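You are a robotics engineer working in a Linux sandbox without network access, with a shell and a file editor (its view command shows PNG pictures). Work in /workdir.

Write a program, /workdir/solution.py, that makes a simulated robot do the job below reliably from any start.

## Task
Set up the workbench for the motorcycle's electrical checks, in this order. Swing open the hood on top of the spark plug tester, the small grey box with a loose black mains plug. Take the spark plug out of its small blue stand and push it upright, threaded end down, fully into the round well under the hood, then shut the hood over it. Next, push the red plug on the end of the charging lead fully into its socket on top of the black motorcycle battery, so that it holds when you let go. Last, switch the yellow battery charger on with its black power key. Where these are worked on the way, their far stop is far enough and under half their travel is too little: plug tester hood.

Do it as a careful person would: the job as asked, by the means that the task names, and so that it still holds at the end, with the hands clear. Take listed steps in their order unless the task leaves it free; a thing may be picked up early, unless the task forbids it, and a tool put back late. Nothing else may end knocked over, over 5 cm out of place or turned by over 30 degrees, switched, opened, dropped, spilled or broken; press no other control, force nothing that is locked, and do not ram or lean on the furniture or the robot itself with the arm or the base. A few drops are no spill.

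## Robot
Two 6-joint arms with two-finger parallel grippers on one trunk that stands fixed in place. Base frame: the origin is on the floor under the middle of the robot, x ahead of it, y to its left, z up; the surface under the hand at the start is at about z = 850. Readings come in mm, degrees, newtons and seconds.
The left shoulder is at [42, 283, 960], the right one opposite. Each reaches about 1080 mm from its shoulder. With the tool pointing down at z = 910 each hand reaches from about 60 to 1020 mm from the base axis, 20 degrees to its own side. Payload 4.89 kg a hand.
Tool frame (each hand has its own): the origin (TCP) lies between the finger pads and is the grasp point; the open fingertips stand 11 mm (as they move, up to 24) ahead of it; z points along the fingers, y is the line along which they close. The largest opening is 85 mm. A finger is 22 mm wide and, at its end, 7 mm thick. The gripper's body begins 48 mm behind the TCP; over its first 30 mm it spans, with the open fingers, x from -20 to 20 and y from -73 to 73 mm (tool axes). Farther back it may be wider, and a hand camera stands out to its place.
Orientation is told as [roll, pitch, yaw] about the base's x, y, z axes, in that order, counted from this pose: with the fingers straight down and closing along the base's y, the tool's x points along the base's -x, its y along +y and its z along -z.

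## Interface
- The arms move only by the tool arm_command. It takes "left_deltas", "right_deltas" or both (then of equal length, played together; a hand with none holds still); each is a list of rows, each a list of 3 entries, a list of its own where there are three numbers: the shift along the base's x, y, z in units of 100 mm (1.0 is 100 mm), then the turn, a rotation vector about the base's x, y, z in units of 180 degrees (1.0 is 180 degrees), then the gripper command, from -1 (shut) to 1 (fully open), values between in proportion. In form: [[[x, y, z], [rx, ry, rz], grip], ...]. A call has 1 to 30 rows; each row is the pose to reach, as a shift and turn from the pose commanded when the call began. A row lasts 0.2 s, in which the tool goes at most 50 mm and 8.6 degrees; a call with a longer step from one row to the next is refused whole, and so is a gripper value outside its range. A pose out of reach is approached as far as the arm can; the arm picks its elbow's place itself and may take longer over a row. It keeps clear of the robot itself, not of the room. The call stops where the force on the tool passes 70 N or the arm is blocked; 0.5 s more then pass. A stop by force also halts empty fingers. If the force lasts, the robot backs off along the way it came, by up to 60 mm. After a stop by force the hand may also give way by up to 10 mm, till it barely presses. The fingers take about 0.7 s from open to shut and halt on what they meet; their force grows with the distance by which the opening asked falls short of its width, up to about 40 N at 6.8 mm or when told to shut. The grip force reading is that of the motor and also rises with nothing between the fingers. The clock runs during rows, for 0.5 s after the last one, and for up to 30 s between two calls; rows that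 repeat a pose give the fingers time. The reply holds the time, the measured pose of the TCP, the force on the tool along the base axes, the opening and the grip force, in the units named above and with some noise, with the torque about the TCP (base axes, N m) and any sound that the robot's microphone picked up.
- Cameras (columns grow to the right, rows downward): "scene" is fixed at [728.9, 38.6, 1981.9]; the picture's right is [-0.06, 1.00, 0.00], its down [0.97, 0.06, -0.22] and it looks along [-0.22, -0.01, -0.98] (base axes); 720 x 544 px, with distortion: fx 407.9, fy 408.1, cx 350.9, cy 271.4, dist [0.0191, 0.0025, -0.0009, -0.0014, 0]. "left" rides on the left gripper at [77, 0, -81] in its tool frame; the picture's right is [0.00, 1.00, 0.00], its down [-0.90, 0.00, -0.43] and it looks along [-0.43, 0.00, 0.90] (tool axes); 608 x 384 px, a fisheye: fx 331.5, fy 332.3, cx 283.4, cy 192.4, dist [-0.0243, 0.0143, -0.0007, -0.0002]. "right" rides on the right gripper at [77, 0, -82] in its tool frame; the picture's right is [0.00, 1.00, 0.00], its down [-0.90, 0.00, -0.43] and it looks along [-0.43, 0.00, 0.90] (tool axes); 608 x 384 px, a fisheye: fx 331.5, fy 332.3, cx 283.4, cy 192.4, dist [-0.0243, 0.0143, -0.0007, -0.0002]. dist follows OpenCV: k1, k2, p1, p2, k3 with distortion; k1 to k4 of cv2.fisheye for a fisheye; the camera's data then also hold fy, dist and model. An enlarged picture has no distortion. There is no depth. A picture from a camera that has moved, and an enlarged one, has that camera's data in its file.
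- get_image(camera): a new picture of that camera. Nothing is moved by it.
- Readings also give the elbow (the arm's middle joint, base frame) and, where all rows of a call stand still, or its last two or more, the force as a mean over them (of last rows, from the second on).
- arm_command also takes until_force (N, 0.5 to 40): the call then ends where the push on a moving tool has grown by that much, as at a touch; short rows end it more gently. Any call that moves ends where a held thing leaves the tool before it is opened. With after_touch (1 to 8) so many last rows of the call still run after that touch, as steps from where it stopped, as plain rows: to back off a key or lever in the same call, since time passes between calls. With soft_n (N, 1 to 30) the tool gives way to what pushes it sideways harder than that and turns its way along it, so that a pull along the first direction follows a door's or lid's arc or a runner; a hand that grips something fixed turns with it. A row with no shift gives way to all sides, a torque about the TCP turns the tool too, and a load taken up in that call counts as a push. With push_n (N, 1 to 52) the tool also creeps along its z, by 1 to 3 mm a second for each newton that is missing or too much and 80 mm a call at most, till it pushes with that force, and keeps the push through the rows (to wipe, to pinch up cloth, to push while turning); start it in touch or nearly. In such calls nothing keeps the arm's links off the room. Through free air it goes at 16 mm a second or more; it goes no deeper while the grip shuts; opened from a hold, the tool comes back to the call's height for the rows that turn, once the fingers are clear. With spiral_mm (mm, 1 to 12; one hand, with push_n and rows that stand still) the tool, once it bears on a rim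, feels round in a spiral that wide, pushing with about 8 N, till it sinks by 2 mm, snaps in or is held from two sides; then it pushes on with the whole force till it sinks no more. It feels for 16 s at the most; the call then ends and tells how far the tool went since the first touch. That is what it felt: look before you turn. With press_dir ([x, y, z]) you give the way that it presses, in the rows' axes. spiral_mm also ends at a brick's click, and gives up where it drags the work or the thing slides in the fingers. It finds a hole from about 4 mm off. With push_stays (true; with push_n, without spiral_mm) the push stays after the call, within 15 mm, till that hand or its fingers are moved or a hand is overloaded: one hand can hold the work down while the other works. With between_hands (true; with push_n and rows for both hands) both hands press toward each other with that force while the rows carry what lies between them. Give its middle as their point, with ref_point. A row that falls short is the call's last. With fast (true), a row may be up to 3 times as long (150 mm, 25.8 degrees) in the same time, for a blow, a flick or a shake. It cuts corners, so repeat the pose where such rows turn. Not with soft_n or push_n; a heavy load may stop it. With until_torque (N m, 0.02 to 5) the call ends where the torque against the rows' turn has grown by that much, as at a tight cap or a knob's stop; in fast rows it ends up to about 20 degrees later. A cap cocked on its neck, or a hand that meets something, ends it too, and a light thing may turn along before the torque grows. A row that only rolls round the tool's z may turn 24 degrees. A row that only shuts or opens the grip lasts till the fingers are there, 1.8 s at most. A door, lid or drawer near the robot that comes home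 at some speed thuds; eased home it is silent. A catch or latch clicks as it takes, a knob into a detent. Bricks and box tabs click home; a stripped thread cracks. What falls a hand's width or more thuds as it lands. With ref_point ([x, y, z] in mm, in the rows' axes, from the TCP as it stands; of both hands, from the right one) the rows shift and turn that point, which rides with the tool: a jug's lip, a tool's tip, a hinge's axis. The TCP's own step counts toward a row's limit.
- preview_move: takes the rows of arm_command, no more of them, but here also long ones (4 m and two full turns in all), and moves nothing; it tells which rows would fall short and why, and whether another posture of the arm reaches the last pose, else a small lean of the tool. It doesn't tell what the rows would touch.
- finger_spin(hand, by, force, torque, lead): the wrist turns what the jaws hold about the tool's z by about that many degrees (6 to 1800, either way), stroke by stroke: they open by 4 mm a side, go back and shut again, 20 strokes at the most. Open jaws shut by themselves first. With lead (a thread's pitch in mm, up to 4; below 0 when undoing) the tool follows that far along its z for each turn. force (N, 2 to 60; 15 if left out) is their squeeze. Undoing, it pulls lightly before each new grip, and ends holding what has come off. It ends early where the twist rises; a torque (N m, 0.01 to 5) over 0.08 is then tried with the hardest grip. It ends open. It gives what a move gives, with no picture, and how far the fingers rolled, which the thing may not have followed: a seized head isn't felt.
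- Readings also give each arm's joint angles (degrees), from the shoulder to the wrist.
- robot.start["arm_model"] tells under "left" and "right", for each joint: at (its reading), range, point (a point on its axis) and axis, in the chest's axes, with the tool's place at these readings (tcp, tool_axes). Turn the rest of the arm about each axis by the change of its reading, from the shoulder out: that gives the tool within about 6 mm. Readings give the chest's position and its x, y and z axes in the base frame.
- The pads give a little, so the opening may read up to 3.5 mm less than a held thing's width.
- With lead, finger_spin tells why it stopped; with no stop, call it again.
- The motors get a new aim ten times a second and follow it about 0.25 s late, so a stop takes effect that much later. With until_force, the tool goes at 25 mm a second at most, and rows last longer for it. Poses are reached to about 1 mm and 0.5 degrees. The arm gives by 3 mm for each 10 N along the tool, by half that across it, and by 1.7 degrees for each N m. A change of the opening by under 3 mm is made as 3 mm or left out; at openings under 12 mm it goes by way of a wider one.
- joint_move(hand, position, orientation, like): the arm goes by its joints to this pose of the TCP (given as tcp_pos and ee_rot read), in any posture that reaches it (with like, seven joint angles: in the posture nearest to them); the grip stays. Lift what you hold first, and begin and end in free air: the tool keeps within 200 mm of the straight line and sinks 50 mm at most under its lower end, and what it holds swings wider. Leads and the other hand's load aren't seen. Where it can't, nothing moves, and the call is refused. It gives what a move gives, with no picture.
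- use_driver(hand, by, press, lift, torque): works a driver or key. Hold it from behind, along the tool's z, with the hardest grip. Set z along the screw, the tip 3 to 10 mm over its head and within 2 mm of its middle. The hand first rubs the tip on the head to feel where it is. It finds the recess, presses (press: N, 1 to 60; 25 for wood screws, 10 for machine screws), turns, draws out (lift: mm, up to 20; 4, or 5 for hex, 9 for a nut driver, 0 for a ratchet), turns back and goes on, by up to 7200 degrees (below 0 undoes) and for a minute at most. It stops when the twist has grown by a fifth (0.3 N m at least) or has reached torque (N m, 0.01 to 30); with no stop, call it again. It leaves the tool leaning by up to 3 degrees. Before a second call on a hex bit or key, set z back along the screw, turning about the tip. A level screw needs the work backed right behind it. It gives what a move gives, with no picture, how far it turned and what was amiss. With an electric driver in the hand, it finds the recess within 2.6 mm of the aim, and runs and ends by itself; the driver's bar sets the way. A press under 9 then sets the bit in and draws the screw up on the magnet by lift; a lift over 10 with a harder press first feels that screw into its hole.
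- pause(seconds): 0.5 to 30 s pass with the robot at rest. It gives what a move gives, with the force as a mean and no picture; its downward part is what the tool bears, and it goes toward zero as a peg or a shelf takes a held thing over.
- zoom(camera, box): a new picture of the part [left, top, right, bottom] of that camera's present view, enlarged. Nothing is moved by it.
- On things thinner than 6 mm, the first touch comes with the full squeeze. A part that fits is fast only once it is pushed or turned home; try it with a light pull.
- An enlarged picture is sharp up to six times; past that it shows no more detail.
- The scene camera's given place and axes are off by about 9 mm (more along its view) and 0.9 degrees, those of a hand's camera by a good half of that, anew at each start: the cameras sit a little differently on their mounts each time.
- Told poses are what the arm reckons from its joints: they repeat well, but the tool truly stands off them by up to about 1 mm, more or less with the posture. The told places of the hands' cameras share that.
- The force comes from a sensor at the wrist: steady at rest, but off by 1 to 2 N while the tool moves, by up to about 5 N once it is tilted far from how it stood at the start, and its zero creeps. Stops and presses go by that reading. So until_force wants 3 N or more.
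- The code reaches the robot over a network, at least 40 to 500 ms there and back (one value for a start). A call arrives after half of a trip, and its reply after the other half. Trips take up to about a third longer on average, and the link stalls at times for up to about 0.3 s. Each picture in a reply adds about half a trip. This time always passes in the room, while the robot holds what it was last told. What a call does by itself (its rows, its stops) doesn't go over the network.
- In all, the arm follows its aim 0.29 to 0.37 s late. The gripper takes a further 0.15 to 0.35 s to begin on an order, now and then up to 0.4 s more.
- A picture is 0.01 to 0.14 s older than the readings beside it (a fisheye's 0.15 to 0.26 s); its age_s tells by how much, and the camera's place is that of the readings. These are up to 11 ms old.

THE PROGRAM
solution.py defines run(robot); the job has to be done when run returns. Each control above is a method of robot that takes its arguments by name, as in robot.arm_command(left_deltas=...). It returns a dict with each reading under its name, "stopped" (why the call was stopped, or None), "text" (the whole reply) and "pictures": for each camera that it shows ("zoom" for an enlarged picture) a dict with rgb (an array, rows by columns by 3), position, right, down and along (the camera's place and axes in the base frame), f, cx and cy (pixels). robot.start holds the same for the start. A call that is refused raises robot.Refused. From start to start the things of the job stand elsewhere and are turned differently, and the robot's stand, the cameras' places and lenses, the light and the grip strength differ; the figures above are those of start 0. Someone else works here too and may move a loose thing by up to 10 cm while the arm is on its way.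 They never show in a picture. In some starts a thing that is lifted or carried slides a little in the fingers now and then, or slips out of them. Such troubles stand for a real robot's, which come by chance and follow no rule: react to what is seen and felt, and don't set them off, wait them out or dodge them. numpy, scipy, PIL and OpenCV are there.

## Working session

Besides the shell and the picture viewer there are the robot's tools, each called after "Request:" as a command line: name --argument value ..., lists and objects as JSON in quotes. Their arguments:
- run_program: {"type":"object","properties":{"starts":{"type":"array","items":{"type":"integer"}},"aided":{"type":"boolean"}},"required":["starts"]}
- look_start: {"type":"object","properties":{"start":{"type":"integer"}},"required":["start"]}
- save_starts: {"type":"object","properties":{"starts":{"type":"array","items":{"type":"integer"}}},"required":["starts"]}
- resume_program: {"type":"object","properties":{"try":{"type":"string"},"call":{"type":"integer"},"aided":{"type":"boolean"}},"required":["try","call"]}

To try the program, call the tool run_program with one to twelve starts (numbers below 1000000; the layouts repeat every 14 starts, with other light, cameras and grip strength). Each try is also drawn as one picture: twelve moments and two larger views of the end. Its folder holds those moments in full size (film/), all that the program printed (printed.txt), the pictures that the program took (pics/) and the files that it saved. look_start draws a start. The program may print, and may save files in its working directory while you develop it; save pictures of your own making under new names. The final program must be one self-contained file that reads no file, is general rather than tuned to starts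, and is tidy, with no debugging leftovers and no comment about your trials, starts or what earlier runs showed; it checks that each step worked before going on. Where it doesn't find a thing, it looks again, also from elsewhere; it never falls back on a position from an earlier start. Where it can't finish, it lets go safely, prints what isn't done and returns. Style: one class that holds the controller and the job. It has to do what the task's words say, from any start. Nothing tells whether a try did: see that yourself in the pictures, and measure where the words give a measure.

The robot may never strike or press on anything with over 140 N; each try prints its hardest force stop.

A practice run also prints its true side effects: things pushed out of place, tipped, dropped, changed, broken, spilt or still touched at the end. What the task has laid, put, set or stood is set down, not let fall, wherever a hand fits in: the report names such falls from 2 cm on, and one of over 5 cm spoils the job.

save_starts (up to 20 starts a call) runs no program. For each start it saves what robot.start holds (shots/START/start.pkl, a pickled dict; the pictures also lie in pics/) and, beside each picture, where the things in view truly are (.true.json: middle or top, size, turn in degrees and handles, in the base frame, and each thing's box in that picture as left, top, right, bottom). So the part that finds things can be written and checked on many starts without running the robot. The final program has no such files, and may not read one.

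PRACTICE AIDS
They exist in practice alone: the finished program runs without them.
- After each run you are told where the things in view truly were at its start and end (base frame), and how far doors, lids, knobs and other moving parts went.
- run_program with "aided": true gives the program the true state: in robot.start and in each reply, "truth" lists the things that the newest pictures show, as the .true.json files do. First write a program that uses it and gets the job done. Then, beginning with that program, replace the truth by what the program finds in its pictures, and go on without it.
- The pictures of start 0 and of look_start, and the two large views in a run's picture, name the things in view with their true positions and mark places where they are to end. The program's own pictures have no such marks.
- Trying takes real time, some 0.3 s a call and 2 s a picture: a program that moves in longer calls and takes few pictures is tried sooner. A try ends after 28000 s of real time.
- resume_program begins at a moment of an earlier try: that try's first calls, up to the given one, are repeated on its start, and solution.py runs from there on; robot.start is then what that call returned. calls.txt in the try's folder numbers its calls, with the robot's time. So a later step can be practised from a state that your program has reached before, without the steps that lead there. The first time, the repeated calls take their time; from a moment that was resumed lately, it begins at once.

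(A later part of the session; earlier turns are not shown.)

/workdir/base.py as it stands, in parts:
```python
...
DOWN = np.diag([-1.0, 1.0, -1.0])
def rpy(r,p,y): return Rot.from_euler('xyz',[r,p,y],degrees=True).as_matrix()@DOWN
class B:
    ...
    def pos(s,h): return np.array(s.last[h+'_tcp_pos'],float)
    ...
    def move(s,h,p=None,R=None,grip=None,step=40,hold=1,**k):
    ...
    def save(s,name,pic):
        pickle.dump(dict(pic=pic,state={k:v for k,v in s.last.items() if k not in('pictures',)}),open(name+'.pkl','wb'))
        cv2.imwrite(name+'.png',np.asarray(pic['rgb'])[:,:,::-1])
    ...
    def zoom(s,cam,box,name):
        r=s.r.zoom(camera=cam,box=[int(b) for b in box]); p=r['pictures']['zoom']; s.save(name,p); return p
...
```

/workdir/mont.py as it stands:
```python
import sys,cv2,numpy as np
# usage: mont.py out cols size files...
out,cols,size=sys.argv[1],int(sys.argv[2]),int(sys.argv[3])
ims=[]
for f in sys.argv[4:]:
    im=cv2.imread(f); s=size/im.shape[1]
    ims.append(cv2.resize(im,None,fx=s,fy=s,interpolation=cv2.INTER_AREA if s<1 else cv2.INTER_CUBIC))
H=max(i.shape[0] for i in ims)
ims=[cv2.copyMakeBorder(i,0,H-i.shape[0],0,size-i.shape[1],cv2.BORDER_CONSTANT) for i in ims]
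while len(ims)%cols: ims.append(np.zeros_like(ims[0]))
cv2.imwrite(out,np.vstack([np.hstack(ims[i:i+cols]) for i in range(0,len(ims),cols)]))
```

View /workdir/tmp/a.png

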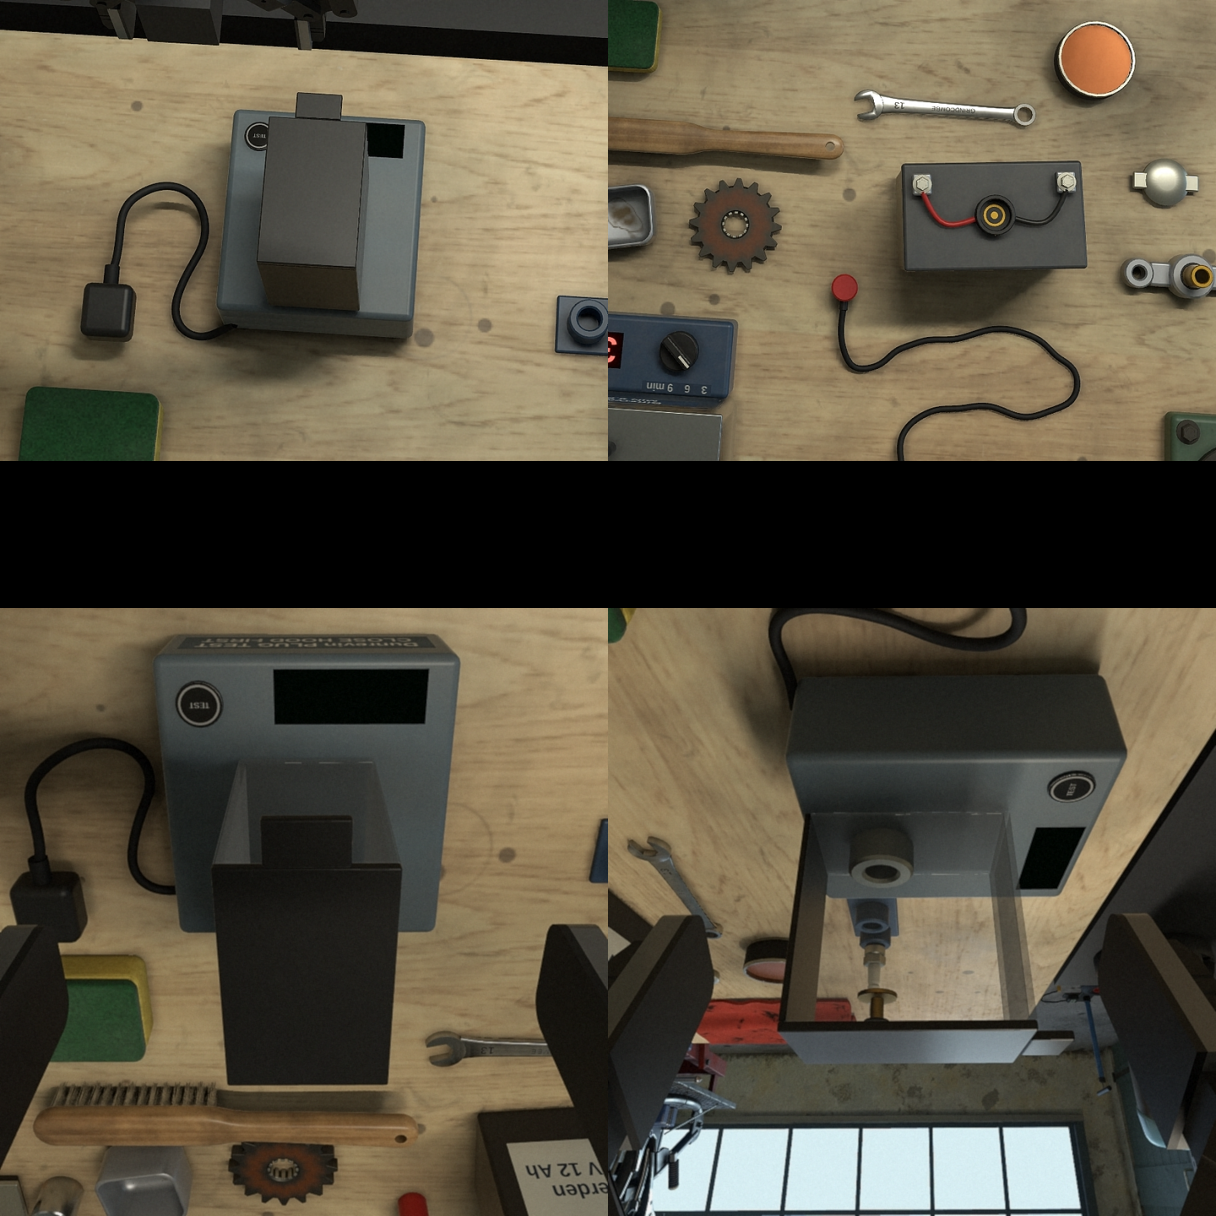

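View /workdir/tmp/b.png

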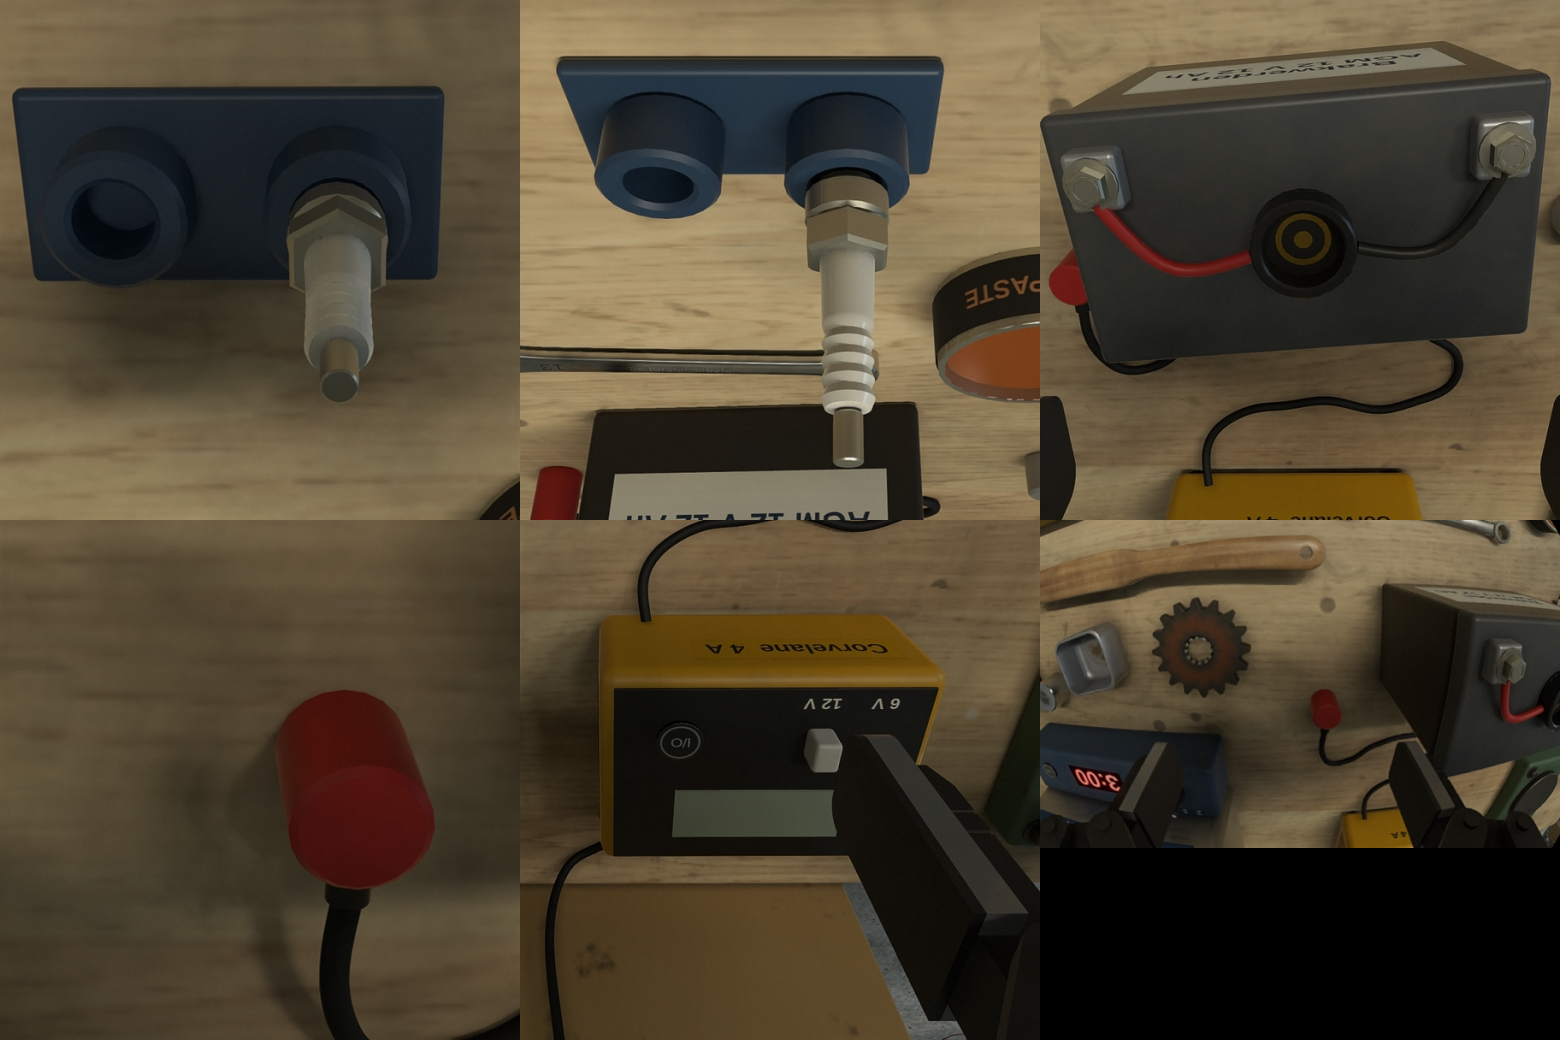

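```bash
cd /workdir && python3 -c "
import pickle,json,cv2,numpy as np
from base import *
np.set_printoptions(precision=2,suppress=True,linewidth=200)
for s in range(20):
    d=pickle.load(open(f'shots/{s}/start.pkl','rb'))
    for h in ['left','right']:
        p=d['pictures'][h]; R=rpy(*d[h+'_ee_rot']); t=np.array(d[h+'_tcp_pos'])
        print(s,h,R.T@(p['position']-t),R.T@p['along'],R.T@p['right'],p['f'],p['fy'],p['cx'],p['cy'],p['dist']*100,p['rgb'].shape, d[h+'_ee_rot'])
    p=d['pictures']['scene']; print('    scene',p['f'],p['cx'],p['cy'],p['rgb'].shape,p['model'])
" | head -42; python3 mont.py tmp/a.png 3 500 $(for s in 1 2 4 5 6 7 8 10 12 13 16 19; do echo shots/$s/pics/000_left.png; done)
```

```text
0 left [ 77.74   0.26 -81.96] [-0.43 -0.    0.9 ] [0. 1. 0.] 331.5 332.3 283.4 192.4 [-2.43  1.43 -0.07 -0.02] (384, 608, 3) [0.0, 0.1, -0.1]
0 right [ 76.7   0.9 -81.2] [-0.43 -0.    0.9 ] [0. 1. 0.] 331.5 332.3 283.4 192.4 [-2.43  1.43 -0.07 -0.02] (384, 608, 3) [0.0, 0.0, 0.0]
    scene 407.9 350.9 271.4 (544, 720, 3) radial
1 left [ 77.5   0.4 -81.9] [-0.43  0.    0.9 ] [0. 1. 0.] 331.5 332.3 283.4 192.4 [-2.43  1.43 -0.07 -0.02] (384, 608, 3) [0.0, 0.0, 0.0]
1 right [ 76.1    0.43 -81.  ] [-0.43  0.    0.9 ] [ 0.  1. -0.] 331.5 332.3 283.4 192.4 [-2.43  1.43 -0.07 -0.02] (384, 608, 3) [0.0, 0.0, 0.1]
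    scene 422.0 350.9 271.4 (544, 720, 3) radial
2 left [ 77.5   0.2 -81.9] [-0.43  0.    0.9 ] [ 0.  1. -0.] 331.5 332.3 283.4 192.4 [-2.43  1.43 -0.07 -0.02] (384, 608, 3) [0.0, 0.0, 0.0]
2 right [ 76.4   0.9 -81.1] [-0.43  0.    0.9 ] [ 0.  1. -0.] 331.5 332.3 283.4 192.4 [-2.43  1.43 -0.07 -0.02] (384, 608, 3) [0.0, 0.0, 0.0]
    scene 415.2 350.9 271.4 (544, 720, 3) radial
3 left [ 76.6    0.79 -82.2 ] [-0.43  0.    0.9 ] [ 0.  1. -0.] 331.5 332.3 283.4 192.4 [-2.43  1.43 -0.07 -0.02] (384, 608, 3) [-0.1, 0.0, 0.1]
3 right [ 76.1   -1.03 -81.  ] [-0.43  0.    0.9 ] [ 0.  1. -0.] 331.5 332.3 283.4 192.4 [-2.43  1.43 -0.07 -0.02] (384, 608, 3) [0.0, 0.0, -0.1]
    scene 429.2 350.9 271.4 (544, 720, 3) radial
4 left [ 76.34   0.1  -81.87] [-0.43  0.    0.9 ] [-0.  1. -0.] 331.5 332.3 283.4 192.4 [-2.43  1.43 -0.07 -0.02] (384, 608, 3) [-0.3, 0.1, 0.1]
4 right [ 76.76  -0.46 -81.34] [-0.43 -0.    0.9 ] [-0.  1. -0.] 331.5 332.3 283.4 192.4 [-2.43  1.43 -0.07 -0.02] (384, 608, 3) [0.1, -0.1, 0.0]
    scene 592.8 350.9 271.4 (544, 720, 3) radial
5 left [ 76.86  -0.5  -82.03] [-0.43 -0.    0.9 ] [0. 1. 0.] 331.5 332.3 283.4 192.4 [-2.43  1.43 -0.07 -0.02] (384, 608, 3) [0.0, -0.1, 0.0]
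5 right [ 77.5   0.2 -81.1] [-0.43 -0.    0.9 ] [0. 1. 0.] 331.5 332.3 283.4 192.4 [-2.43  1.43 -0.07 -0.02] (384, 608, 3) [0.0, 0.0, 0.0]
    scene 605.7 350.9 271.4 (544, 720, 3) radial
6 left [ 77.34  -0.6  -81.87] [-0.43 -0.    0.9 ] [-0.  1.  0.] 331.5 332.3 283.4 192.4 [-2.43  1.43 -0.07 -0.02] (384, 608, 3) [0.0, 0.1, 0.0]
6 right [ 77.18   0.38 -81.23] [-0.43 -0.    0.9 ] [-0.  1.  0.] 331.5 332.3 283.4 192.4 [-2.43  1.43 -0.07 -0.02] (384, 608, 3) [0.2, 0.2, 0.0]
    scene 435.7 350.9 271.4 (544, 720, 3) radial
7 left [ 76.92  -0.71 -81.87] [-0.43 -0.    0.9 ] [-0.  1.  0.] 331.5 332.3 283.4 192.4 [-2.43  1.43 -0.07 -0.02] (384, 608, 3) [-0.2, -0.2, 0.5]
7 right [ 77.76   0.   -81.34] [-0.43 -0.    0.9 ] [-0.  1.  0.] 331.5 332.3 283.4 192.4 [-2.43  1.43 -0.07 -0.02] (384, 608, 3) [0.0, -0.1, 0.0]
    scene 428.9 350.9 271.4 (544, 720, 3) radial
8 left [ 76.5   1.  -81.9] [-0.43 -0.    0.9 ] [-0.  1.  0.] 331.5 332.3 283.4 192.4 [-2.43  1.43 -0.07 -0.02] (384, 608, 3) [0.0, 0.0, 0.0]
8 right [ 76.04  -0.51 -80.97] [-0.43 -0.    0.9 ] [-0.  1.  0.] 331.5 332.3 283.4 192.4 [-2.43  1.43 -0.07 -0.02] (384, 608, 3) [-0.1, 0.1, 0.1]
    scene 417.0 350.9 271.4 (544, 720, 3) radial
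9 left [ 77.6  -0.5 -81.9] [-0.43 -0.    0.9 ] [-0.  1.  0.] 331.5 332.3 283.4 192.4 [-2.43  1.43 -0.07 -0.02] (384, 608, 3) [0.0, 0.0, 0.0]
9 right [ 77.3   0.9 -80.9] [-0.43 -0.    0.9 ] [-0.  1.  0.] 331.5 332.3 283.4 192.4 [-2.43  1.43 -0.07 -0.02] (384, 608, 3) [0.0, 0.0, 0.0]
    scene 545.4 350.9 271.4 (544, 720, 3) radial
10 left [ 76.4   0.9 -82.1] [-0.43 -0.    0.9 ] [-0.  1. -0.] 331.5 332.3 283.4 192.4 [-2.43  1.43 -0.07 -0.02] (384, 608, 3) [0.0, 0.0, 0.0]
10 right [ 76.24  -1.1  -80.87] [-0.43 -0.    0.9 ] [-0.  1.  0.] 331.5 332.3 283.4 192.4 [-2.43  1.43 -0.07 -0.02] (384, 608, 3) [0.0, 0.1, 0.0]
    scene 630.3 350.9 271.4 (544, 720, 3) radial
11 left [ 77.5  -0.4 -81.8] [-0.43 -0.    0.9 ] [-0.  1.  0.] 331.5 332.3 283.4 192.4 [-2.43  1.43 -0.07 -0.02] (384, 608, 3) [0.0, 0.0, 0.0]
11 right [ 77.3   1.2 -81.2] [-0.43 -0.    0.9 ] [-0.  1.  0.] 331.5 332.3 283.4 192.4 [-2.43  1.43 -0.07 -0.02] (384, 608, 3) [0.0, 0.0, 0.0]
    scene 609.9 350.9 271.4 (544, 720, 3) radial
12 left [ 77.1    0.97 -81.9 ] [-0.43 -0.    0.9 ] [0. 1. 0.] 331.5 332.3 283.4 192.4 [-2.43  1.43 -0.07 -0.02] (384, 608, 3) [0.0, 0.0, -0.1]
12 right [ 75.9   0.3 -81. ] [-0.43  0.    0.9 ] [ 0.  1. -0.] 331.5 332.3 283.4 192.4 [-2.43  1.43 -0.07 -0.02] (384, 608, 3) [0.0, 0.0, 0.0]
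    scene 426.2 350.9 271.4 (544, 720, 3) radial
13 left [ 77.5   -0.59 -81.6 ] [-0.43 -0.    0.9 ] [-0.  1.  0.] 331.5 332.3 283.4 192.4 [-2.43  1.43 -0.07 -0.02] (384, 608, 3) [0.1, 0.0, -0.1]
13 right [ 77.8    0.63 -81.2 ] [-0.43 -0.    0.9 ] [-0.  1.  0.] 331.5 332.3 283.4 192.4 [-2.43  1.43 -0.07 -0.02] (384, 608, 3) [0.0, 0.0, -0.2]
    scene 417.4 350.9 271.4 (544, 720, 3) radial
```

View /workdir/tmp/a.png

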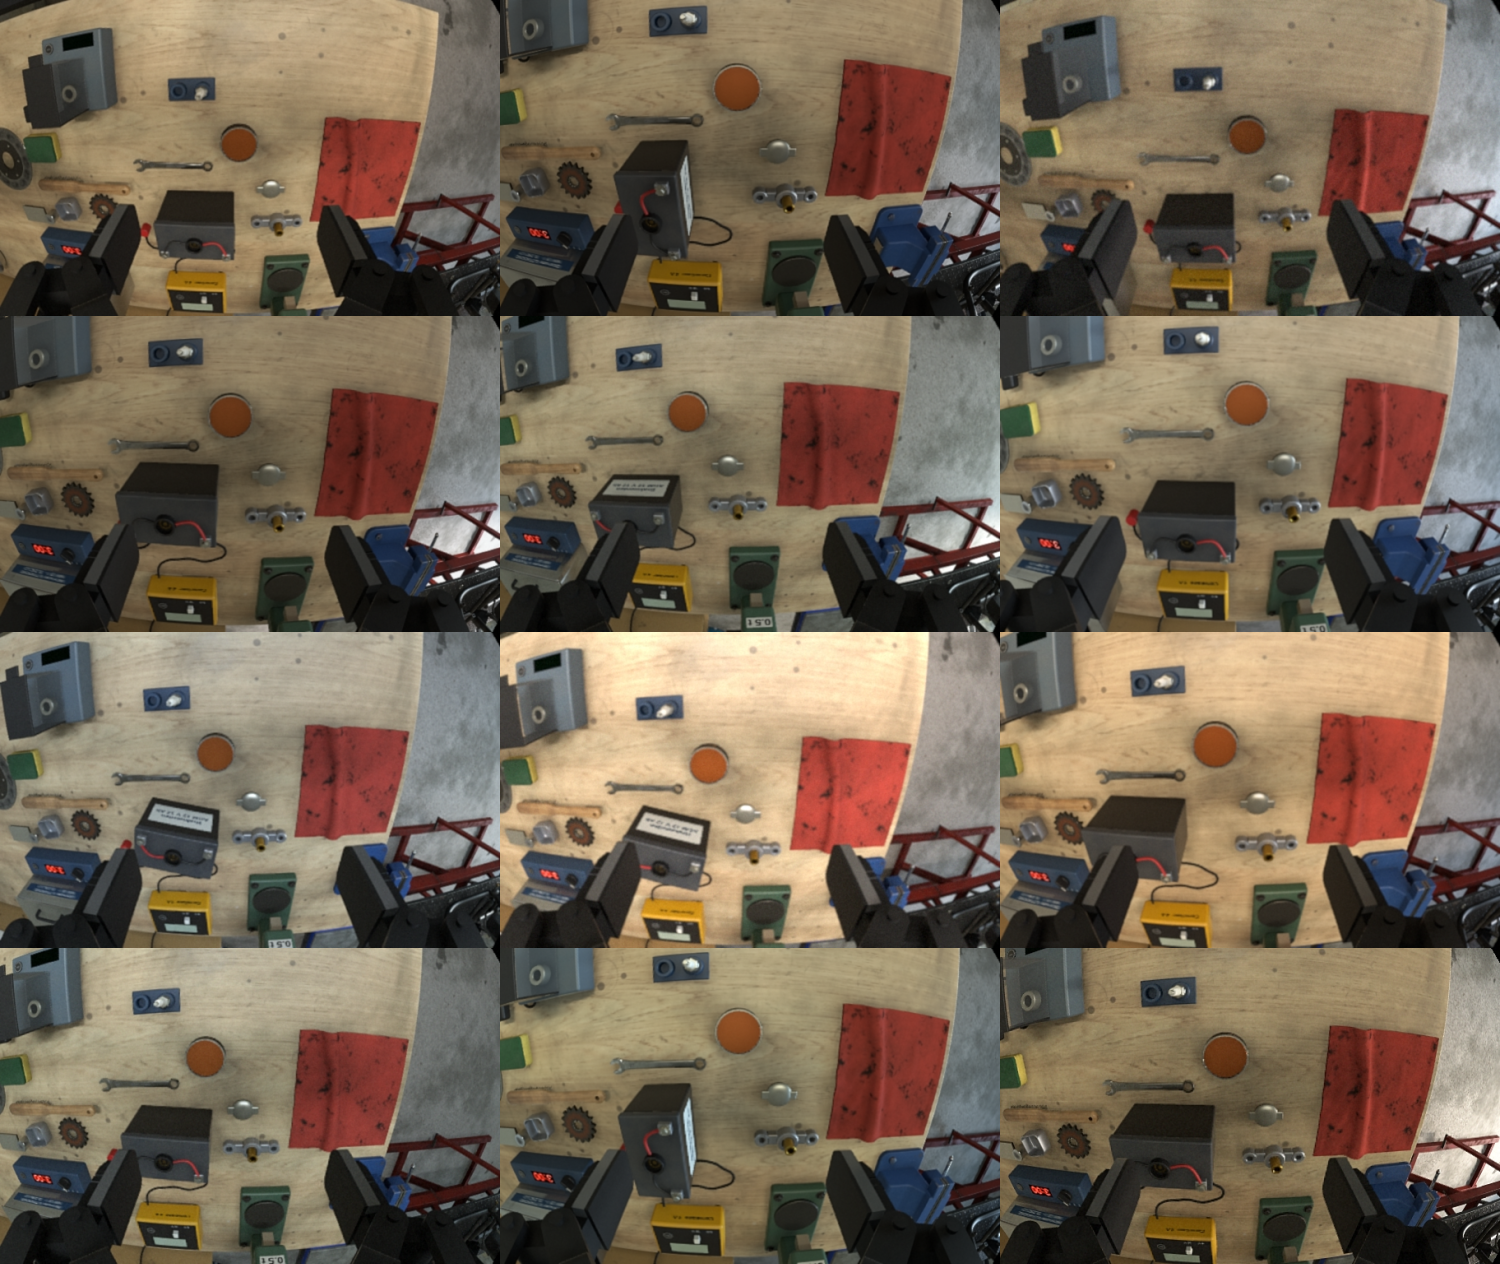

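```bash
cd /workdir && cat >> base.py <<'EOF'
def Rx(a): return Rot.from_euler('x',a,degrees=True).as_matrix()
def Ry(a): return Rot.from_euler('y',a,degrees=True).as_matrix()
def Rz(a): return Rot.from_euler('z',a,degrees=True).as_matrix()
CAM=np.array([77,0,-81.5]); ALONG=np.array([-0.43,0,0.9028])
def lookpose(P,dist,yaw,pitch,roll=0):
    R=Rz(yaw)@Ry(pitch)@Rx(roll)@DOWN
    return np.array(P,float)-R@(CAM+ALONG*dist),R
EOF
cat > ex2.py <<'EOF'
def run(robot):
    b=B(robot)
    b.move('right',[300,-480,1280],rpy(0,0,0))
    C=[520,150,850]
    k=0
    for yaw,pitch,roll,dist in [(0,0,0,430),(0,25,0,400),(70,10,0,400),(140,10,0,400),(70,-15,0,450),(-70,10,0,400),(-140,10,0,400),(-70,-15,0,450),(0,-15,0,450)]:
        p,R=lookpose(C,dist,yaw,pitch,roll)
        r=b.move('left',p,R,hold=2)
        print(k,p.round(),r['left_tcp_pos'],r['left_ee_rot'],r['left_joint angles'],r['stopped'],r['clock'])
        b.zoom('left',[143,10,423,290],f'c{k}'); k+=1
    z=b.zoom('left',[0,0,608,384],'wide'); print({k:(x if k!='rgb' else x.shape) for k,x in z.items()})
    z=b.zoom('left',[100,50,500,250],'wide2'); print({k:(x if k!='rgb' else x.shape) for k,x in z.items()})
    views=[([385,-50,960],260,0,0),([385,-50,960],260,0,-35),([385,-50,960],260,-80,-30),([385,-50,960],260,-60,10),([385,-50,960],280,-140,-10),
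           ([420,180,890],230,0,0),([420,180,890],230,0,-35),([420,180,890],230,-90,-35),([420,180,890],230,0,25)]
    for i,(P,dist,yaw,pitch) in enumerate(views):
        p,R=lookpose(P,dist,yaw,pitch)
        b.move('left',np.r_[(b.pos('left')+p)[:2]/2,1150],None,hold=0)
        r=b.move('left',p,R,hold=2)
        print(i,p.round(),r['left_tcp_pos'],r['left_ee_rot'],r['left_joint angles'],r['stopped'],r['clock'])
        h=140 if i<5 else 90
        b.zoom('left',[283-h,192-h,283+h,192+h],f'v{i}')
    b.move('left',[420,180,1120],DOWN)
    views=[([682,155,1000],230,0,0),([682,155,1000],230,-70,-25),([682,155,1000],230,60,-25),([750,35,865],300,0,0),([750,35,865],300,50,-15),([950,140,924],330,0,-25),([950,140,924],330,-30,-20),([950,140,924],330,20,-20)]
    for i,(P,dist,yaw,pitch) in enumerate(views):
        p,R=lookpose(P,dist,yaw,pitch)
        b.move('left',np.r_[(b.pos('left')+p)[:2]/2,1090],None,hold=0)
        r=b.move('left',p,R,hold=2)
        print(i,p.round(),r['left_tcp_pos'],r['left_ee_rot'],r['left_joint angles'],r['stopped'],r['clock'])
        h=50 if i in(3,4) else 125
        b.zoom('left',[283-h,192-h,283+h,192+h],f'w{i}')
EOF
cat base.py ex2.py > solution.py
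```

```text
(no output)
```

Request:
run_program --starts '[0]'

```text
start 0: the program ran to its end; ended at 117 s after 73 calls; force stops 0; side effects: none; picture: runs/004_start0/film.png
truly, at the start (base frame, mm): plug tester hood middle [385.0, -50.0, 973.0], turned to -0.0 degrees (shut 0.0, open 80.0); spark plug middle [420.0, 192.0, 896.0], turned -90.0 degrees; plug tester well top [400.0, -50.0, 910.0], turned -90.0 degrees; motorcycle battery middle [682.0, 155.0, 921.0], turned -85.0 degrees; charger power key middle [935.0, 108.0, 924.0], slid to -0.0 (shut 0.0, open 2.0); plug test key middle [310.0, -99.0, 911.0], slid to -0.0 (shut 0.0, open 2.0); spark plug tester middle [364.0, -50.0, 889.0], turned -90.0 degrees; spark plug tester cord middle [391.0, -159.0, 868.0]; spark plug tester plug middle [440.0, -200.0, 871.0], turned -90.0 degrees; sponge middle [530.0, -205.0, 866.0]; spark plug stand middle [420.0, 170.0, 861.0], turned -90.0 degrees; copper paste tin middle [525.0, 260.0, 863.0], turned -90.0 degrees; wire brush middle [625.0, -110.0, 870.0], turned -90.0 degrees
truly, at the end (base frame, mm): plug tester hood middle [385.0, -50.0, 973.0], turned to -0.0 degrees (shut 0.0, open 80.0); spark plug middle [420.0, 192.0, 896.0], turned -90.0 degrees; plug tester well top [400.0, -50.0, 910.0], turned -90.0 degrees; motorcycle battery middle [682.0, 155.0, 921.0], turned -85.0 degrees; charger power key middle [935.0, 108.0, 924.0], slid to -0.0 (shut 0.0, open 2.0); charger voltage slider middle [936.0, 173.0, 930.0], slid to 24.0 (shut 0.0, open 24.0); charging lead middle [821.0, 144.0, 855.0]; charging plug middle [750.0, 35.0, 865.0], turned -90.0 degrees; battery charger middle [960.0, 150.0, 887.0], turned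 -90.0 degrees; bath timer dial middle [812.0, -105.0, 914.0], turned to 0.0 degrees (shut 0.0, open 90.0); battery charger plug middle [1118.0, 50.0, 1030.0], turned -90.0 degrees; press lever middle [986.0, 340.0, 1190.0], turned to 0.0 degrees (shut 0.0, open 114.0); ultrasonic bath lid middle [926.0, -180.0, 1005.0], turned to -0.0 degrees (shut 0.0, open 100.0); press ram middle [910.0, 390.0, 1045.0], slid to 0.0 (shut 0.0, open 36.0); front sprocket middle [700.0, -70.0, 854.0], turned -90.0 degrees; battery charger cord middle [1085.0, 62.0, 897.0]
truly, parts that move: plug tester hood turns from 0 (shut) to 80 (open) degrees: -0 at the start, -0 to -0 on the way, -0 at the end; charger power key slides from 0 (shut) to 2 (open) mm: -0 at the start, -0 to -0 on the way, -0 at the end; plug test key slides from 0 (shut) to 2 (open) mm: -0 at the start, -0 to -0 on the way, -0 at the end; bronze bush slides from 0 (shut) to 26 (open) mm: 0 at the start, 0 to 0 on the way, 0 at the end; charger voltage slider slides from 0 (shut) to 24 (open) mm: 24 at the start, 24 to 24 on the way, 24 at the end; press ram slides from 0 (shut) to 36 (open) mm: 0 at the start, 0 to 0 on the way, 0 at the end; press lever turns from 0 (shut) to 114 (open) degrees: 0 at the start, 0 to 0 on the way, 0 at the end; bath timer dial turns from 0 (shut) to 90 (open) degrees: 0 at the start, 0 to 0 on the way, 0 at the end
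position': array([ 227.6,  151.3, 1192.3]), 'right': array([3.9e-03, 1.0e+00, 5.0e-04]), 'down': array([ 0.7583, -0.0032,  0.6518]), 'along': array([ 0.6518, -0.0021, -0.7584]), 'f': 141.7, 'cx': 303.8, 'cy': 303.8, 'age_s': 0.232, 'rgb': (608, 608, 3)}
{'position': array([ 227.6,  151.3, 1192.3]), 'right': array([3.9e-03, 1.0e+00, 6.0e-04]), 'down': array([ 0.7583, -0.0033,  0.6518]), 'along': array([ 0.6518, -0.0021, -0.7583]), 'f': 401.1, 'cx': 270.1, 'cy': 372.9, 'age_s': 0.234, 'rgb': (608, 608, 3)}
0 [ 350.  -50. 1113.] [350.4, -49.8, 1113.7] [-0.3, 0.0, 0.3] [44.1, 5.9, 0.0, 88.2, 94.3, 89.8, 44.4] None 37.8
1 [ 269.  -50. 1066.] [267.9, -50.1, 1065.6] [0.3, -35.0, -0.2] [65.3, -0.3, 0.0, 112.6, 128.4, 121.4, 60.6] None 41.6
2 [ 366.   55. 1075.] [366.7, 55.6, 1075.3] [0.2, -30.4, -79.8] [19.7, -16.7, 0.0, 123.2, 123.0, 64.0, -56.3] None 46.8
3 [ 381.  -43. 1117.] [380.7, -43.3, 1117.4] [-0.1, 10.2, -60.1] [42.9, 13.7, 0.0, 76.4, 80.3, 92.9, -17.0] None 51.0
4 [ 441.   -3. 1121.] [439.9, -3.2, 1121.7] [-0.3, -9.9, -139.8] [30.4, 8.9, 0.0, 83.1, 88.4, 80.8, -109.7] None 56.1
5 [ 398.  180. 1016.] [398.5, 179.9, 1015.7] [-0.1, 0.1, -0.1] [16.5, -10.9, 0.0, 118.6, 107.7, 89.9, 16.4] None 62.7
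6 [330. 180. 981.] [330.4, 179.6, 980.4] [0.0, -34.9, -0.1] [32.0, -23.7, 0.0, 148.0, 155.0, 107.7, 27.1] None 67.1
7 [420. 270. 981.] [419.8, 270.6, 980.7] [0.2, -35.2, -90.1] [-20.3, -16.3, 0.0, 131.3, 101.5, 57.2, -114.4] None 72.9
8 [ 453.  180. 1014.] [453.6, 180.2, 1013.2] [0.1, 24.8, 0.1] [11.8, 8.8, 0.0, 96.9, 81.3, 85.2, 10.8] None 79.1
0 [ 660.  155. 1126.] [660.1, 155.3, 1125.5] [-0.2, 0.1, 0.0] [11.9, 20.7, 0.0, 67.8, 88.5, 89.8, 11.9] None 85.1
1 [ 657.  224. 1105.] [656.5, 223.8, 1104.7] [0.7, -25.3, -70.3] [-3.5, 9.1, 0.0, 91.2, 108.5, 66.0, -72.0] None 89.9
2 [ 645.   92. 1105.] [645.9, 91.2, 1105.3] [-0.3, -25.0, 60.2] [26.6, 24.0, 0.0, 70.0, 95.8, 115.0, 86.3] None 96.1
3 [ 698.   35. 1054.] [698.1, 34.9, 1053.9] [0.0, 0.1, -0.2] [20.7, 34.7, 0.0, 57.3, 91.9, 90.0, 20.5] None 100.7
4 [ 686.  -41. 1034.] [687.1, -40.4, 1034.4] [-0.3, -15.3, 50.0] [31.0, 39.8, 0.0, 53.5, 96.1, 105.0, 80.6] None 105.0
5 [ 800.  140. 1093.] [799.9, 139.9, 1093.1] [0.1, -25.2, 0.1] [12.7, 28.8, 0.0, 70.3, 123.7, 95.5, 11.6] None 109.4
6 [ 833.  208. 1105.] [833.2, 207.1, 1105.3] [0.2, -20.1, -30.0] [3.1, 31.6, 0.0, 61.5, 111.2, 81.2, -25.5] None 112.8
7 [ 823.   94. 1105.] [822.9, 93.9, 1105.8] [0.1, -20.0, 19.7] [17.4, 39.8, 0.0, 47.4, 103.3, 102.0, 35.4] None 117.0
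```

```bash
cd /workdir && cat > cal.py <<'EOF'
import pickle,cv2,numpy as np,itertools,time
from scipy.optimize import least_squares
from base import *
np.set_printoptions(precision=2,suppress=True,linewidth=200)
def load(f):
    d=pickle.load(open(f,'rb')); p=d['pic']; p['state']=d['state']; return p
def axes(p):
    A=np.array([p['right'],p['down'],p['along']]).T
    u,_,vt=np.linalg.svd(A); return u@vt
def rays(p,uv):
    return np.c_[(uv[:,0]-p['cx'])/p['f'],(uv[:,1]-p['cy'])/p['f'],np.ones(len(uv))]
def corrected(p,x):
    A=axes(p); q=dict(p)
    q['position']=p['position']+A@x[:3]
    A=A@Rot.from_rotvec(x[3:6],degrees=True).as_matrix()
    q['right'],q['down'],q['along']=A.T
    return q
def calibrate(pics,verbose=True):
    sift=cv2.SIFT_create(2500,contrastThreshold=0.015)
    F=[]
    for p in pics:
        g=cv2.cvtColor(p['rgb'],cv2.COLOR_RGB2GRAY)
        k,d=sift.detectAndCompute(g,None)
        F.append((rays(p,np.array([a.pt for a in k])),d))
    A=[axes(p) for p in pics]; C=[p['position'] for p in pics]
    I,J,U,V=[],[],[],[]
    bf=cv2.BFMatcher()
    for i,j in itertools.combinations(range(len(pics)),2):
        m=[a for a,b in bf.knnMatch(F[i][1],F[j][1],k=2) if a.distance<0.75*b.distance]
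        for a in m: I.append(i);J.append(j);U.append(F[i][0][a.queryIdx]);V.append(F[j][0][a.trainIdx])
    I,J,U,V=map(np.array,(I,J,U,V)); A=np.array(A);C=np.array(C)
    def gap(x,s=slice(None)):
        Rc=Rot.from_rotvec(x[3:6],degrees=True).as_matrix()
        ci=C[I[s]]+A[I[s]]@x[:3]; cj=C[J[s]]+A[J[s]]@x[:3]
        u=np.einsum('nij,nj->ni',A[I[s]],U[s]@Rc.T); v=np.einsum('nij,nj->ni',A[J[s]],V[s]@Rc.T)
        a=ci+u*((x[6]-ci[:,2])/u[:,2])[:,None]; b=cj+v*((x[6]-cj[:,2])/v[:,2])[:,None]
        return (a-b)[:,:2]
    x=np.r_[np.zeros(6),850.]
    ok=np.linalg.norm(gap(x),axis=1)<30
    for sc in (4,1.5,0.5,0.3):
        x=least_squares(lambda x:gap(x,ok).ravel(),x,loss='cauchy',f_scale=sc).x
    e=np.linalg.norm(gap(x),axis=1)
    if verbose: print(len(I),ok.sum(),(e<1).sum(),x,np.median(e[e<1.5]))
    return x
if __name__=='__main__':
    P=[load(f'runs/004_start0/c{k}.pkl') for k in range(9)]
    t=time.time(); x=calibrate(P); print(time.time()-t)
    for sub in ([0,1,2,5],[0,2,3,5,6],[1,8,2,5],[1,4,7,8],[0,3,6],[1,8,4,3,7,6],[0,2,5]):
        print(sub); calibrate([P[i] for i in sub])
EOF
python3 cal.py; D=runs/004_start0; python3 mont.py tmp/a.png 3 400 $D/c[0-8].png
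```

```text
2941 2339 1720 [ -0.67  -0.35  21.16   0.16  -0.18   0.47 848.62] 0.499659284433842
0.9849417209625244
[0, 1, 2, 5]
601 501 425 [ -1.14  -0.97  35.5    0.1   -0.09   0.35 846.83] 0.3087927779969471
[0, 2, 3, 5, 6]
993 814 674 [  0.99  -0.18  17.45   0.15  -0.43   1.27 848.94] 0.3632535600166134
[1, 8, 2, 5]
550 461 388 [  0.27  -0.94  34.8    0.08  -0.3    1.01 847.7 ] 0.3984200837382268
[1, 4, 7, 8]
370 280 205 [ -1.41   0.19  26.03   0.29  -0.08   0.21 848.56] 0.5158221667922089
[0, 3, 6]
261 206 166 [ -1.45  -1.57  30.08   0.12  -0.08   0.16 845.3 ] 0.27469032630377294
[1, 8, 4, 3, 7, 6]
1131 895 697 [ -1.68  -0.65  18.47   0.12  -0.04   0.18 848.8 ] 0.41416692852177645
[0, 2, 5]
255 200 173 [  0.71  -1.06  24.64   0.03  -0.38   1.24 848.24] 0.3326375553198129
```

View /workdir/tmp/a.png

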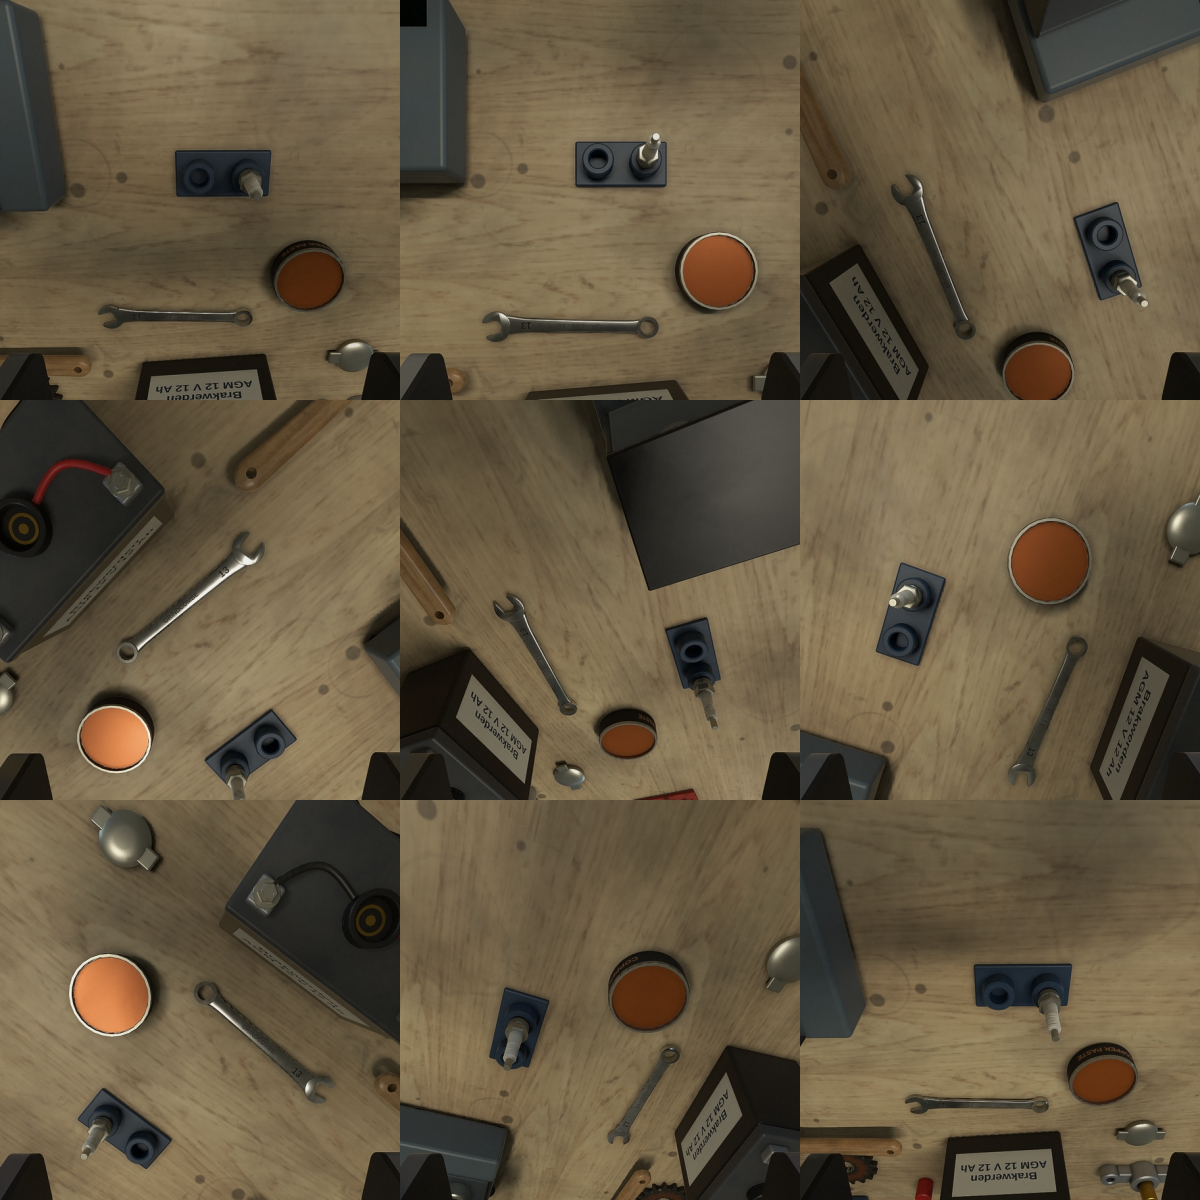

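```bash
cd /workdir && cat > cal2.py <<'EOF'
from cal import *
def matches(pics):
    sift=cv2.SIFT_create(2500,contrastThreshold=0.015,enable_precise_upscale=True)
    F=[]
    for p in pics:
        g=cv2.cvtColor(p['rgb'],cv2.COLOR_RGB2GRAY)
        k,d=sift.detectAndCompute(g,None)
        F.append((rays(p,np.array([a.pt for a in k])),d))
    I,J,U,V=[],[],[],[]
    bf=cv2.BFMatcher()
    for i,j in itertools.combinations(range(len(pics)),2):
        m=[a for a,b in bf.knnMatch(F[i][1],F[j][1],k=2) if a.distance<0.75*b.distance]
        for a in m: I.append(i);J.append(j);U.append(F[i][0][a.queryIdx]);V.append(F[j][0][a.trainIdx])
    return tuple(map(np.array,(I,J,U,V)))
def fit(pics,M,free,perview=0):
    I,J,U,V=M
    A=np.array([axes(p) for p in pics]); C=np.array([p['position'] for p in pics]); n=len(pics)
    x0=np.r_[np.zeros(6),850.,0,0,0,0,np.zeros(6*n)]
    free=list(free)+(list(range(11,11+6*n)) if perview else [])
    def gap(y,s=slice(None)):
        x=x0.copy(); x[free]=y
        Rc=Rot.from_rotvec(x[3:6],degrees=True).as_matrix()
        e=x[11:].reshape(n,6)
        Aa=Rot.from_rotvec(e[:,3:]*0.1,degrees=True).as_matrix()@A@Rc; Ca=C+A@x[:3]+e[:,:3]
        def und(W):
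            w=W.copy(); r2=(w[:,:2]**2).sum(1,keepdims=True); w[:,:2]=(w[:,:2]+x[9:11]/100)*(1+x[7]/100+x[8]/100*r2); return w
        u=np.einsum('nij,nj->ni',Aa[I[s]],und(U[s]))
        P=Ca[I[s]]+u*((x[6]-Ca[I[s]][:,2])/u[:,2])[:,None]
        c=np.einsum('nji,nj->ni',Aa[J[s]],P-Ca[J[s]])
        return (c[:,:2]/c[:,2:]-und(V[s])[:,:2])*650
    y=x0[free]
    ok=np.linalg.norm(gap(y),axis=1)<40
    k=len(free)-(6*n if perview else 0)
    for sc in (6,2,0.7):
        y=least_squares(lambda y:np.r_[gap(y,ok).ravel(),np.repeat(y[k:]*0.1*perview,20)],y,loss='cauchy',f_scale=sc).x
    e=np.linalg.norm(gap(y),axis=1)
    print((e<1.5).sum(),y[:k],np.median(e[e<3]).round(2))
    if perview: print(y[k:].reshape(n,6))
    return y
if __name__=='__main__':
    P=[load(f'runs/004_start0/c{k}.pkl') for k in range(9)]
    M=matches(P)
    fit(P,M,range(7)); fit(P,M,range(8)); fit(P,M,range(9)); fit(P,M,range(11)); fit(P,M,range(9),1)
    P+=[load(f'runs/004_start0/{k}.pkl') for k in ['v0','v1','v2','v3','v4','v5','v6','v7','v8','w0','w1','w2']]
    M=matches(P)
    fit(P,M,range(7)); fit(P,M,range(8)); fit(P,M,range(9)); fit(P,M,range(11))
    for p in P[:12]:
        s=p['state']; R=rpy(*s['left_ee_rot']); print(R.T@(p['position']-s['left_tcp_pos']),p['f'],p['cx'],p['cy'])
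EOF
python3 cal2.py
```

```text
1683 [ -0.9   -0.22  17.99   0.15  -0.13   0.44 848.88] 0.87
1683 [ -0.92  -0.15  18.39   0.16  -0.12   0.44 848.9    0.13] 0.87
1709 [ -1.24   0.71   9.54   0.28  -0.08   0.35 848.87   0.25  -5.14] 0.84
1712 [ -0.84   1.29   9.3    0.11  -0.08   0.4  848.7   -0.44  -4.85  -0.09  -0.46] 0.84
1910 [ -1.49  -0.47  11.91   0.06  -0.03   0.23 849.43  -0.33  -0.97] 0.45
[[-0.02  0.03  0.16  0.17 -0.76 -0.15]
 [-0.14  0.14 -0.25  0.46  0.14 -0.25]
 [ 0.33 -0.14 -0.16  1.   -0.2   0.02]
 [-0.03 -0.    0.11  0.63 -0.82  0.17]
 [-0.24  0.23 -0.1  -0.27 -1.2   0.3 ]
 [ 0.44 -0.07  0.2   0.51 -0.09 -0.29]
 [-0.03  0.11  0.11  0.78 -0.54  0.02]
 [-0.16 -0.05  0.07  1.35 -0.53 -0.12]
 [-0.14 -0.25 -0.14  0.24 -0.88  0.25]]
2411 [ -1.6   -0.35  12.47   0.11  -0.03   0.3  849.45] 0.95
2418 [ -1.59  -0.37  12.12   0.1   -0.03   0.3  849.43  -0.1 ] 0.95
2417 [ -1.6   -0.36  11.85   0.11  -0.03   0.3  849.42  -0.1   -0.46] 0.95
2429 [ -1.74  -0.33  11.61   0.08  -0.07   0.3  849.42  -0.16  -0.41   0.11  -0.05] 0.95
[ 77.94   0.26 -81.86] 593.8 304.9 405.0
[ 77.22   0.21 -81.79] 593.8 304.9 405.0
[ 77.3    0.69 -82.11] 593.8 304.9 405.0
[ 76.29   0.55 -81.9 ] 593.8 304.9 405.0
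[ 77.05   0.52 -81.94] 593.8 304.9 405.0
[ 77.36  -0.59 -81.89] 593.8 304.9 405.0
[ 76.39  -0.59 -81.77] 593.8 304.9 405.0
[ 77.19  -0.75 -81.97] 593.8 304.9 405.0
[ 77.71   0.21 -82.04] 593.8 304.9 405.0
[ 77.5    0.58 -81.8 ] 626.6 305.0 304.8
[ 77.13  -0.05 -82.33] 626.6 305.0 304.8
[ 77.09  -0.92 -81.87] 626.6 305.0 304.8
```

```bash
cd /workdir && cat > cal3.py <<'EOF'
from cal2 import *
P=[load(f'runs/004_start0/c{k}.pkl') for k in range(9)]+[load(f'runs/004_start0/{k}.pkl') for k in ['v0','v1','v2','v3','v4','v5','v6','v7','v8','w0','w1','w2','w3','w4','w5','w6','w7']]
M=matches(P)
x=fit(P,M,range(7))
Q=[]
for p in P:
    s=p['state']; R=rpy(*s['left_ee_rot']); q=dict(p); q['position']=s['left_tcp_pos']+R@np.array([77,0,-81.9]); Q.append(q)
    print(s['left_tcp_pos'],p['position']-q['position'], Rot.from_matrix(R.T@axes(p)@ (rpy(*P[0]['state']['left_ee_rot']).T@axes(P[0])).T).as_rotvec(degrees=True))
fit(Q,M,range(7))
np.save('x0.npy',x)
EOF
python3 cal3.py;  D=runs/004_start0; python3 mont.py tmp/a.png 3 480 $D/v[0-8].png
```

```text
2451 [ -1.61  -0.36  12.46   0.11  -0.03   0.29 849.44] 0.95
[411.5, 150.1, 1156.6] [-0.94  0.27 -0.03] [0. 0. 0.]
[552.0, 150.3, 1143.7] [-0.24  0.21 -0.01] [ 0.02 -0.03  0.02]
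[505.0, 107.2, 1142.1] [-0.74  0.    0.26] [-0.09  0.03  0.03]
[554.1, 121.5, 1141.3] [-0.89  0.02 -0.12] [-0.12  0.01  0.05]
[452.8, -34.6, 1134.0] [-0.51  0.12  0.02] [-0.08  0.06  0.1 ]
[504.9, 192.0, 1141.7] [-0.68  0.13  0.06] [-0.03  0.01  0.06]
[554.6, 179.1, 1142.8] [-0.82  0.08 -0.24] [-0.09 -0.09 -0.02]
[452.6, 334.1, 1132.7] [-0.77 -0.07  0.02] [ 0.01 -0.05  0.08]
[324.1, 150.9, 1133.4] [-0.72  0.21 -0.05] [ 0.02 -0.01  0.08]
[350.4, -49.8, 1113.7] [-0.5   0.57 -0.1 ] [ 0.05 -0.02  0.03]
[267.9, -50.1, 1065.6] [-0.35 -0.06  0.28] [-0.06  0.06  0.01]
[366.7, 55.6, 1075.3] [-0.92 -0.1  -0.07] [-0.   -0.07  0.02]
[380.7, -43.3, 1117.4] [-1.08  0.11  0.06] [-0.04 -0.07  0.1 ]
[439.9, -3.2, 1121.7] [-0.87 -0.12 -0.04] [-0.06 -0.05  0.03]
[398.5, 179.9, 1015.7] [-0.74  0.02  0.17] [-0.07  0.01  0.02]
[330.4, 179.6, 980.4] [-0.69  0.11 -0.02] [-0.11 -0.01 -0.  ]
[419.8, 270.6, 980.7] [-1.01 -0.43  0.16] [-0.1  -0.06  0.02]
[453.6, 180.2, 1013.2] [-1.05  0.5  -0.14] [-0.03 -0.06  0.08]
[660.1, 155.3, 1125.5] [-0.94  0.11  0.07] [-0.05 -0.03  0.06]
[656.5, 223.8, 1104.7] [-0.59 -0.15  0.07] [ 0.   -0.01  0.05]
[645.9, 91.2, 1105.3] [-0.84  0.38  0.02] [-0.   -0.02  0.05]
[698.1, 34.9, 1053.9] [-0.74  0.23  0.07] [-0.02 -0.02  0.03]
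[687.1, -40.4, 1034.4] [-0.64  0.17  0.02] [-0.07  0.07  0.04]
[799.9, 139.9, 1093.1] [-0.76  0.13 -0.02] [-0.03  0.01  0.03]
[833.2, 207.1, 1105.3] [-0.76 -0.08 -0.35] [-0.02 -0.03  0.  ]
[822.9, 93.9, 1105.8] [-0.75  0.37 -0.03] [-0.06  0.01  0.04]
2583 [ -1.58  -0.55  12.56   0.06  -0.03   0.29 849.56] 0.83
```

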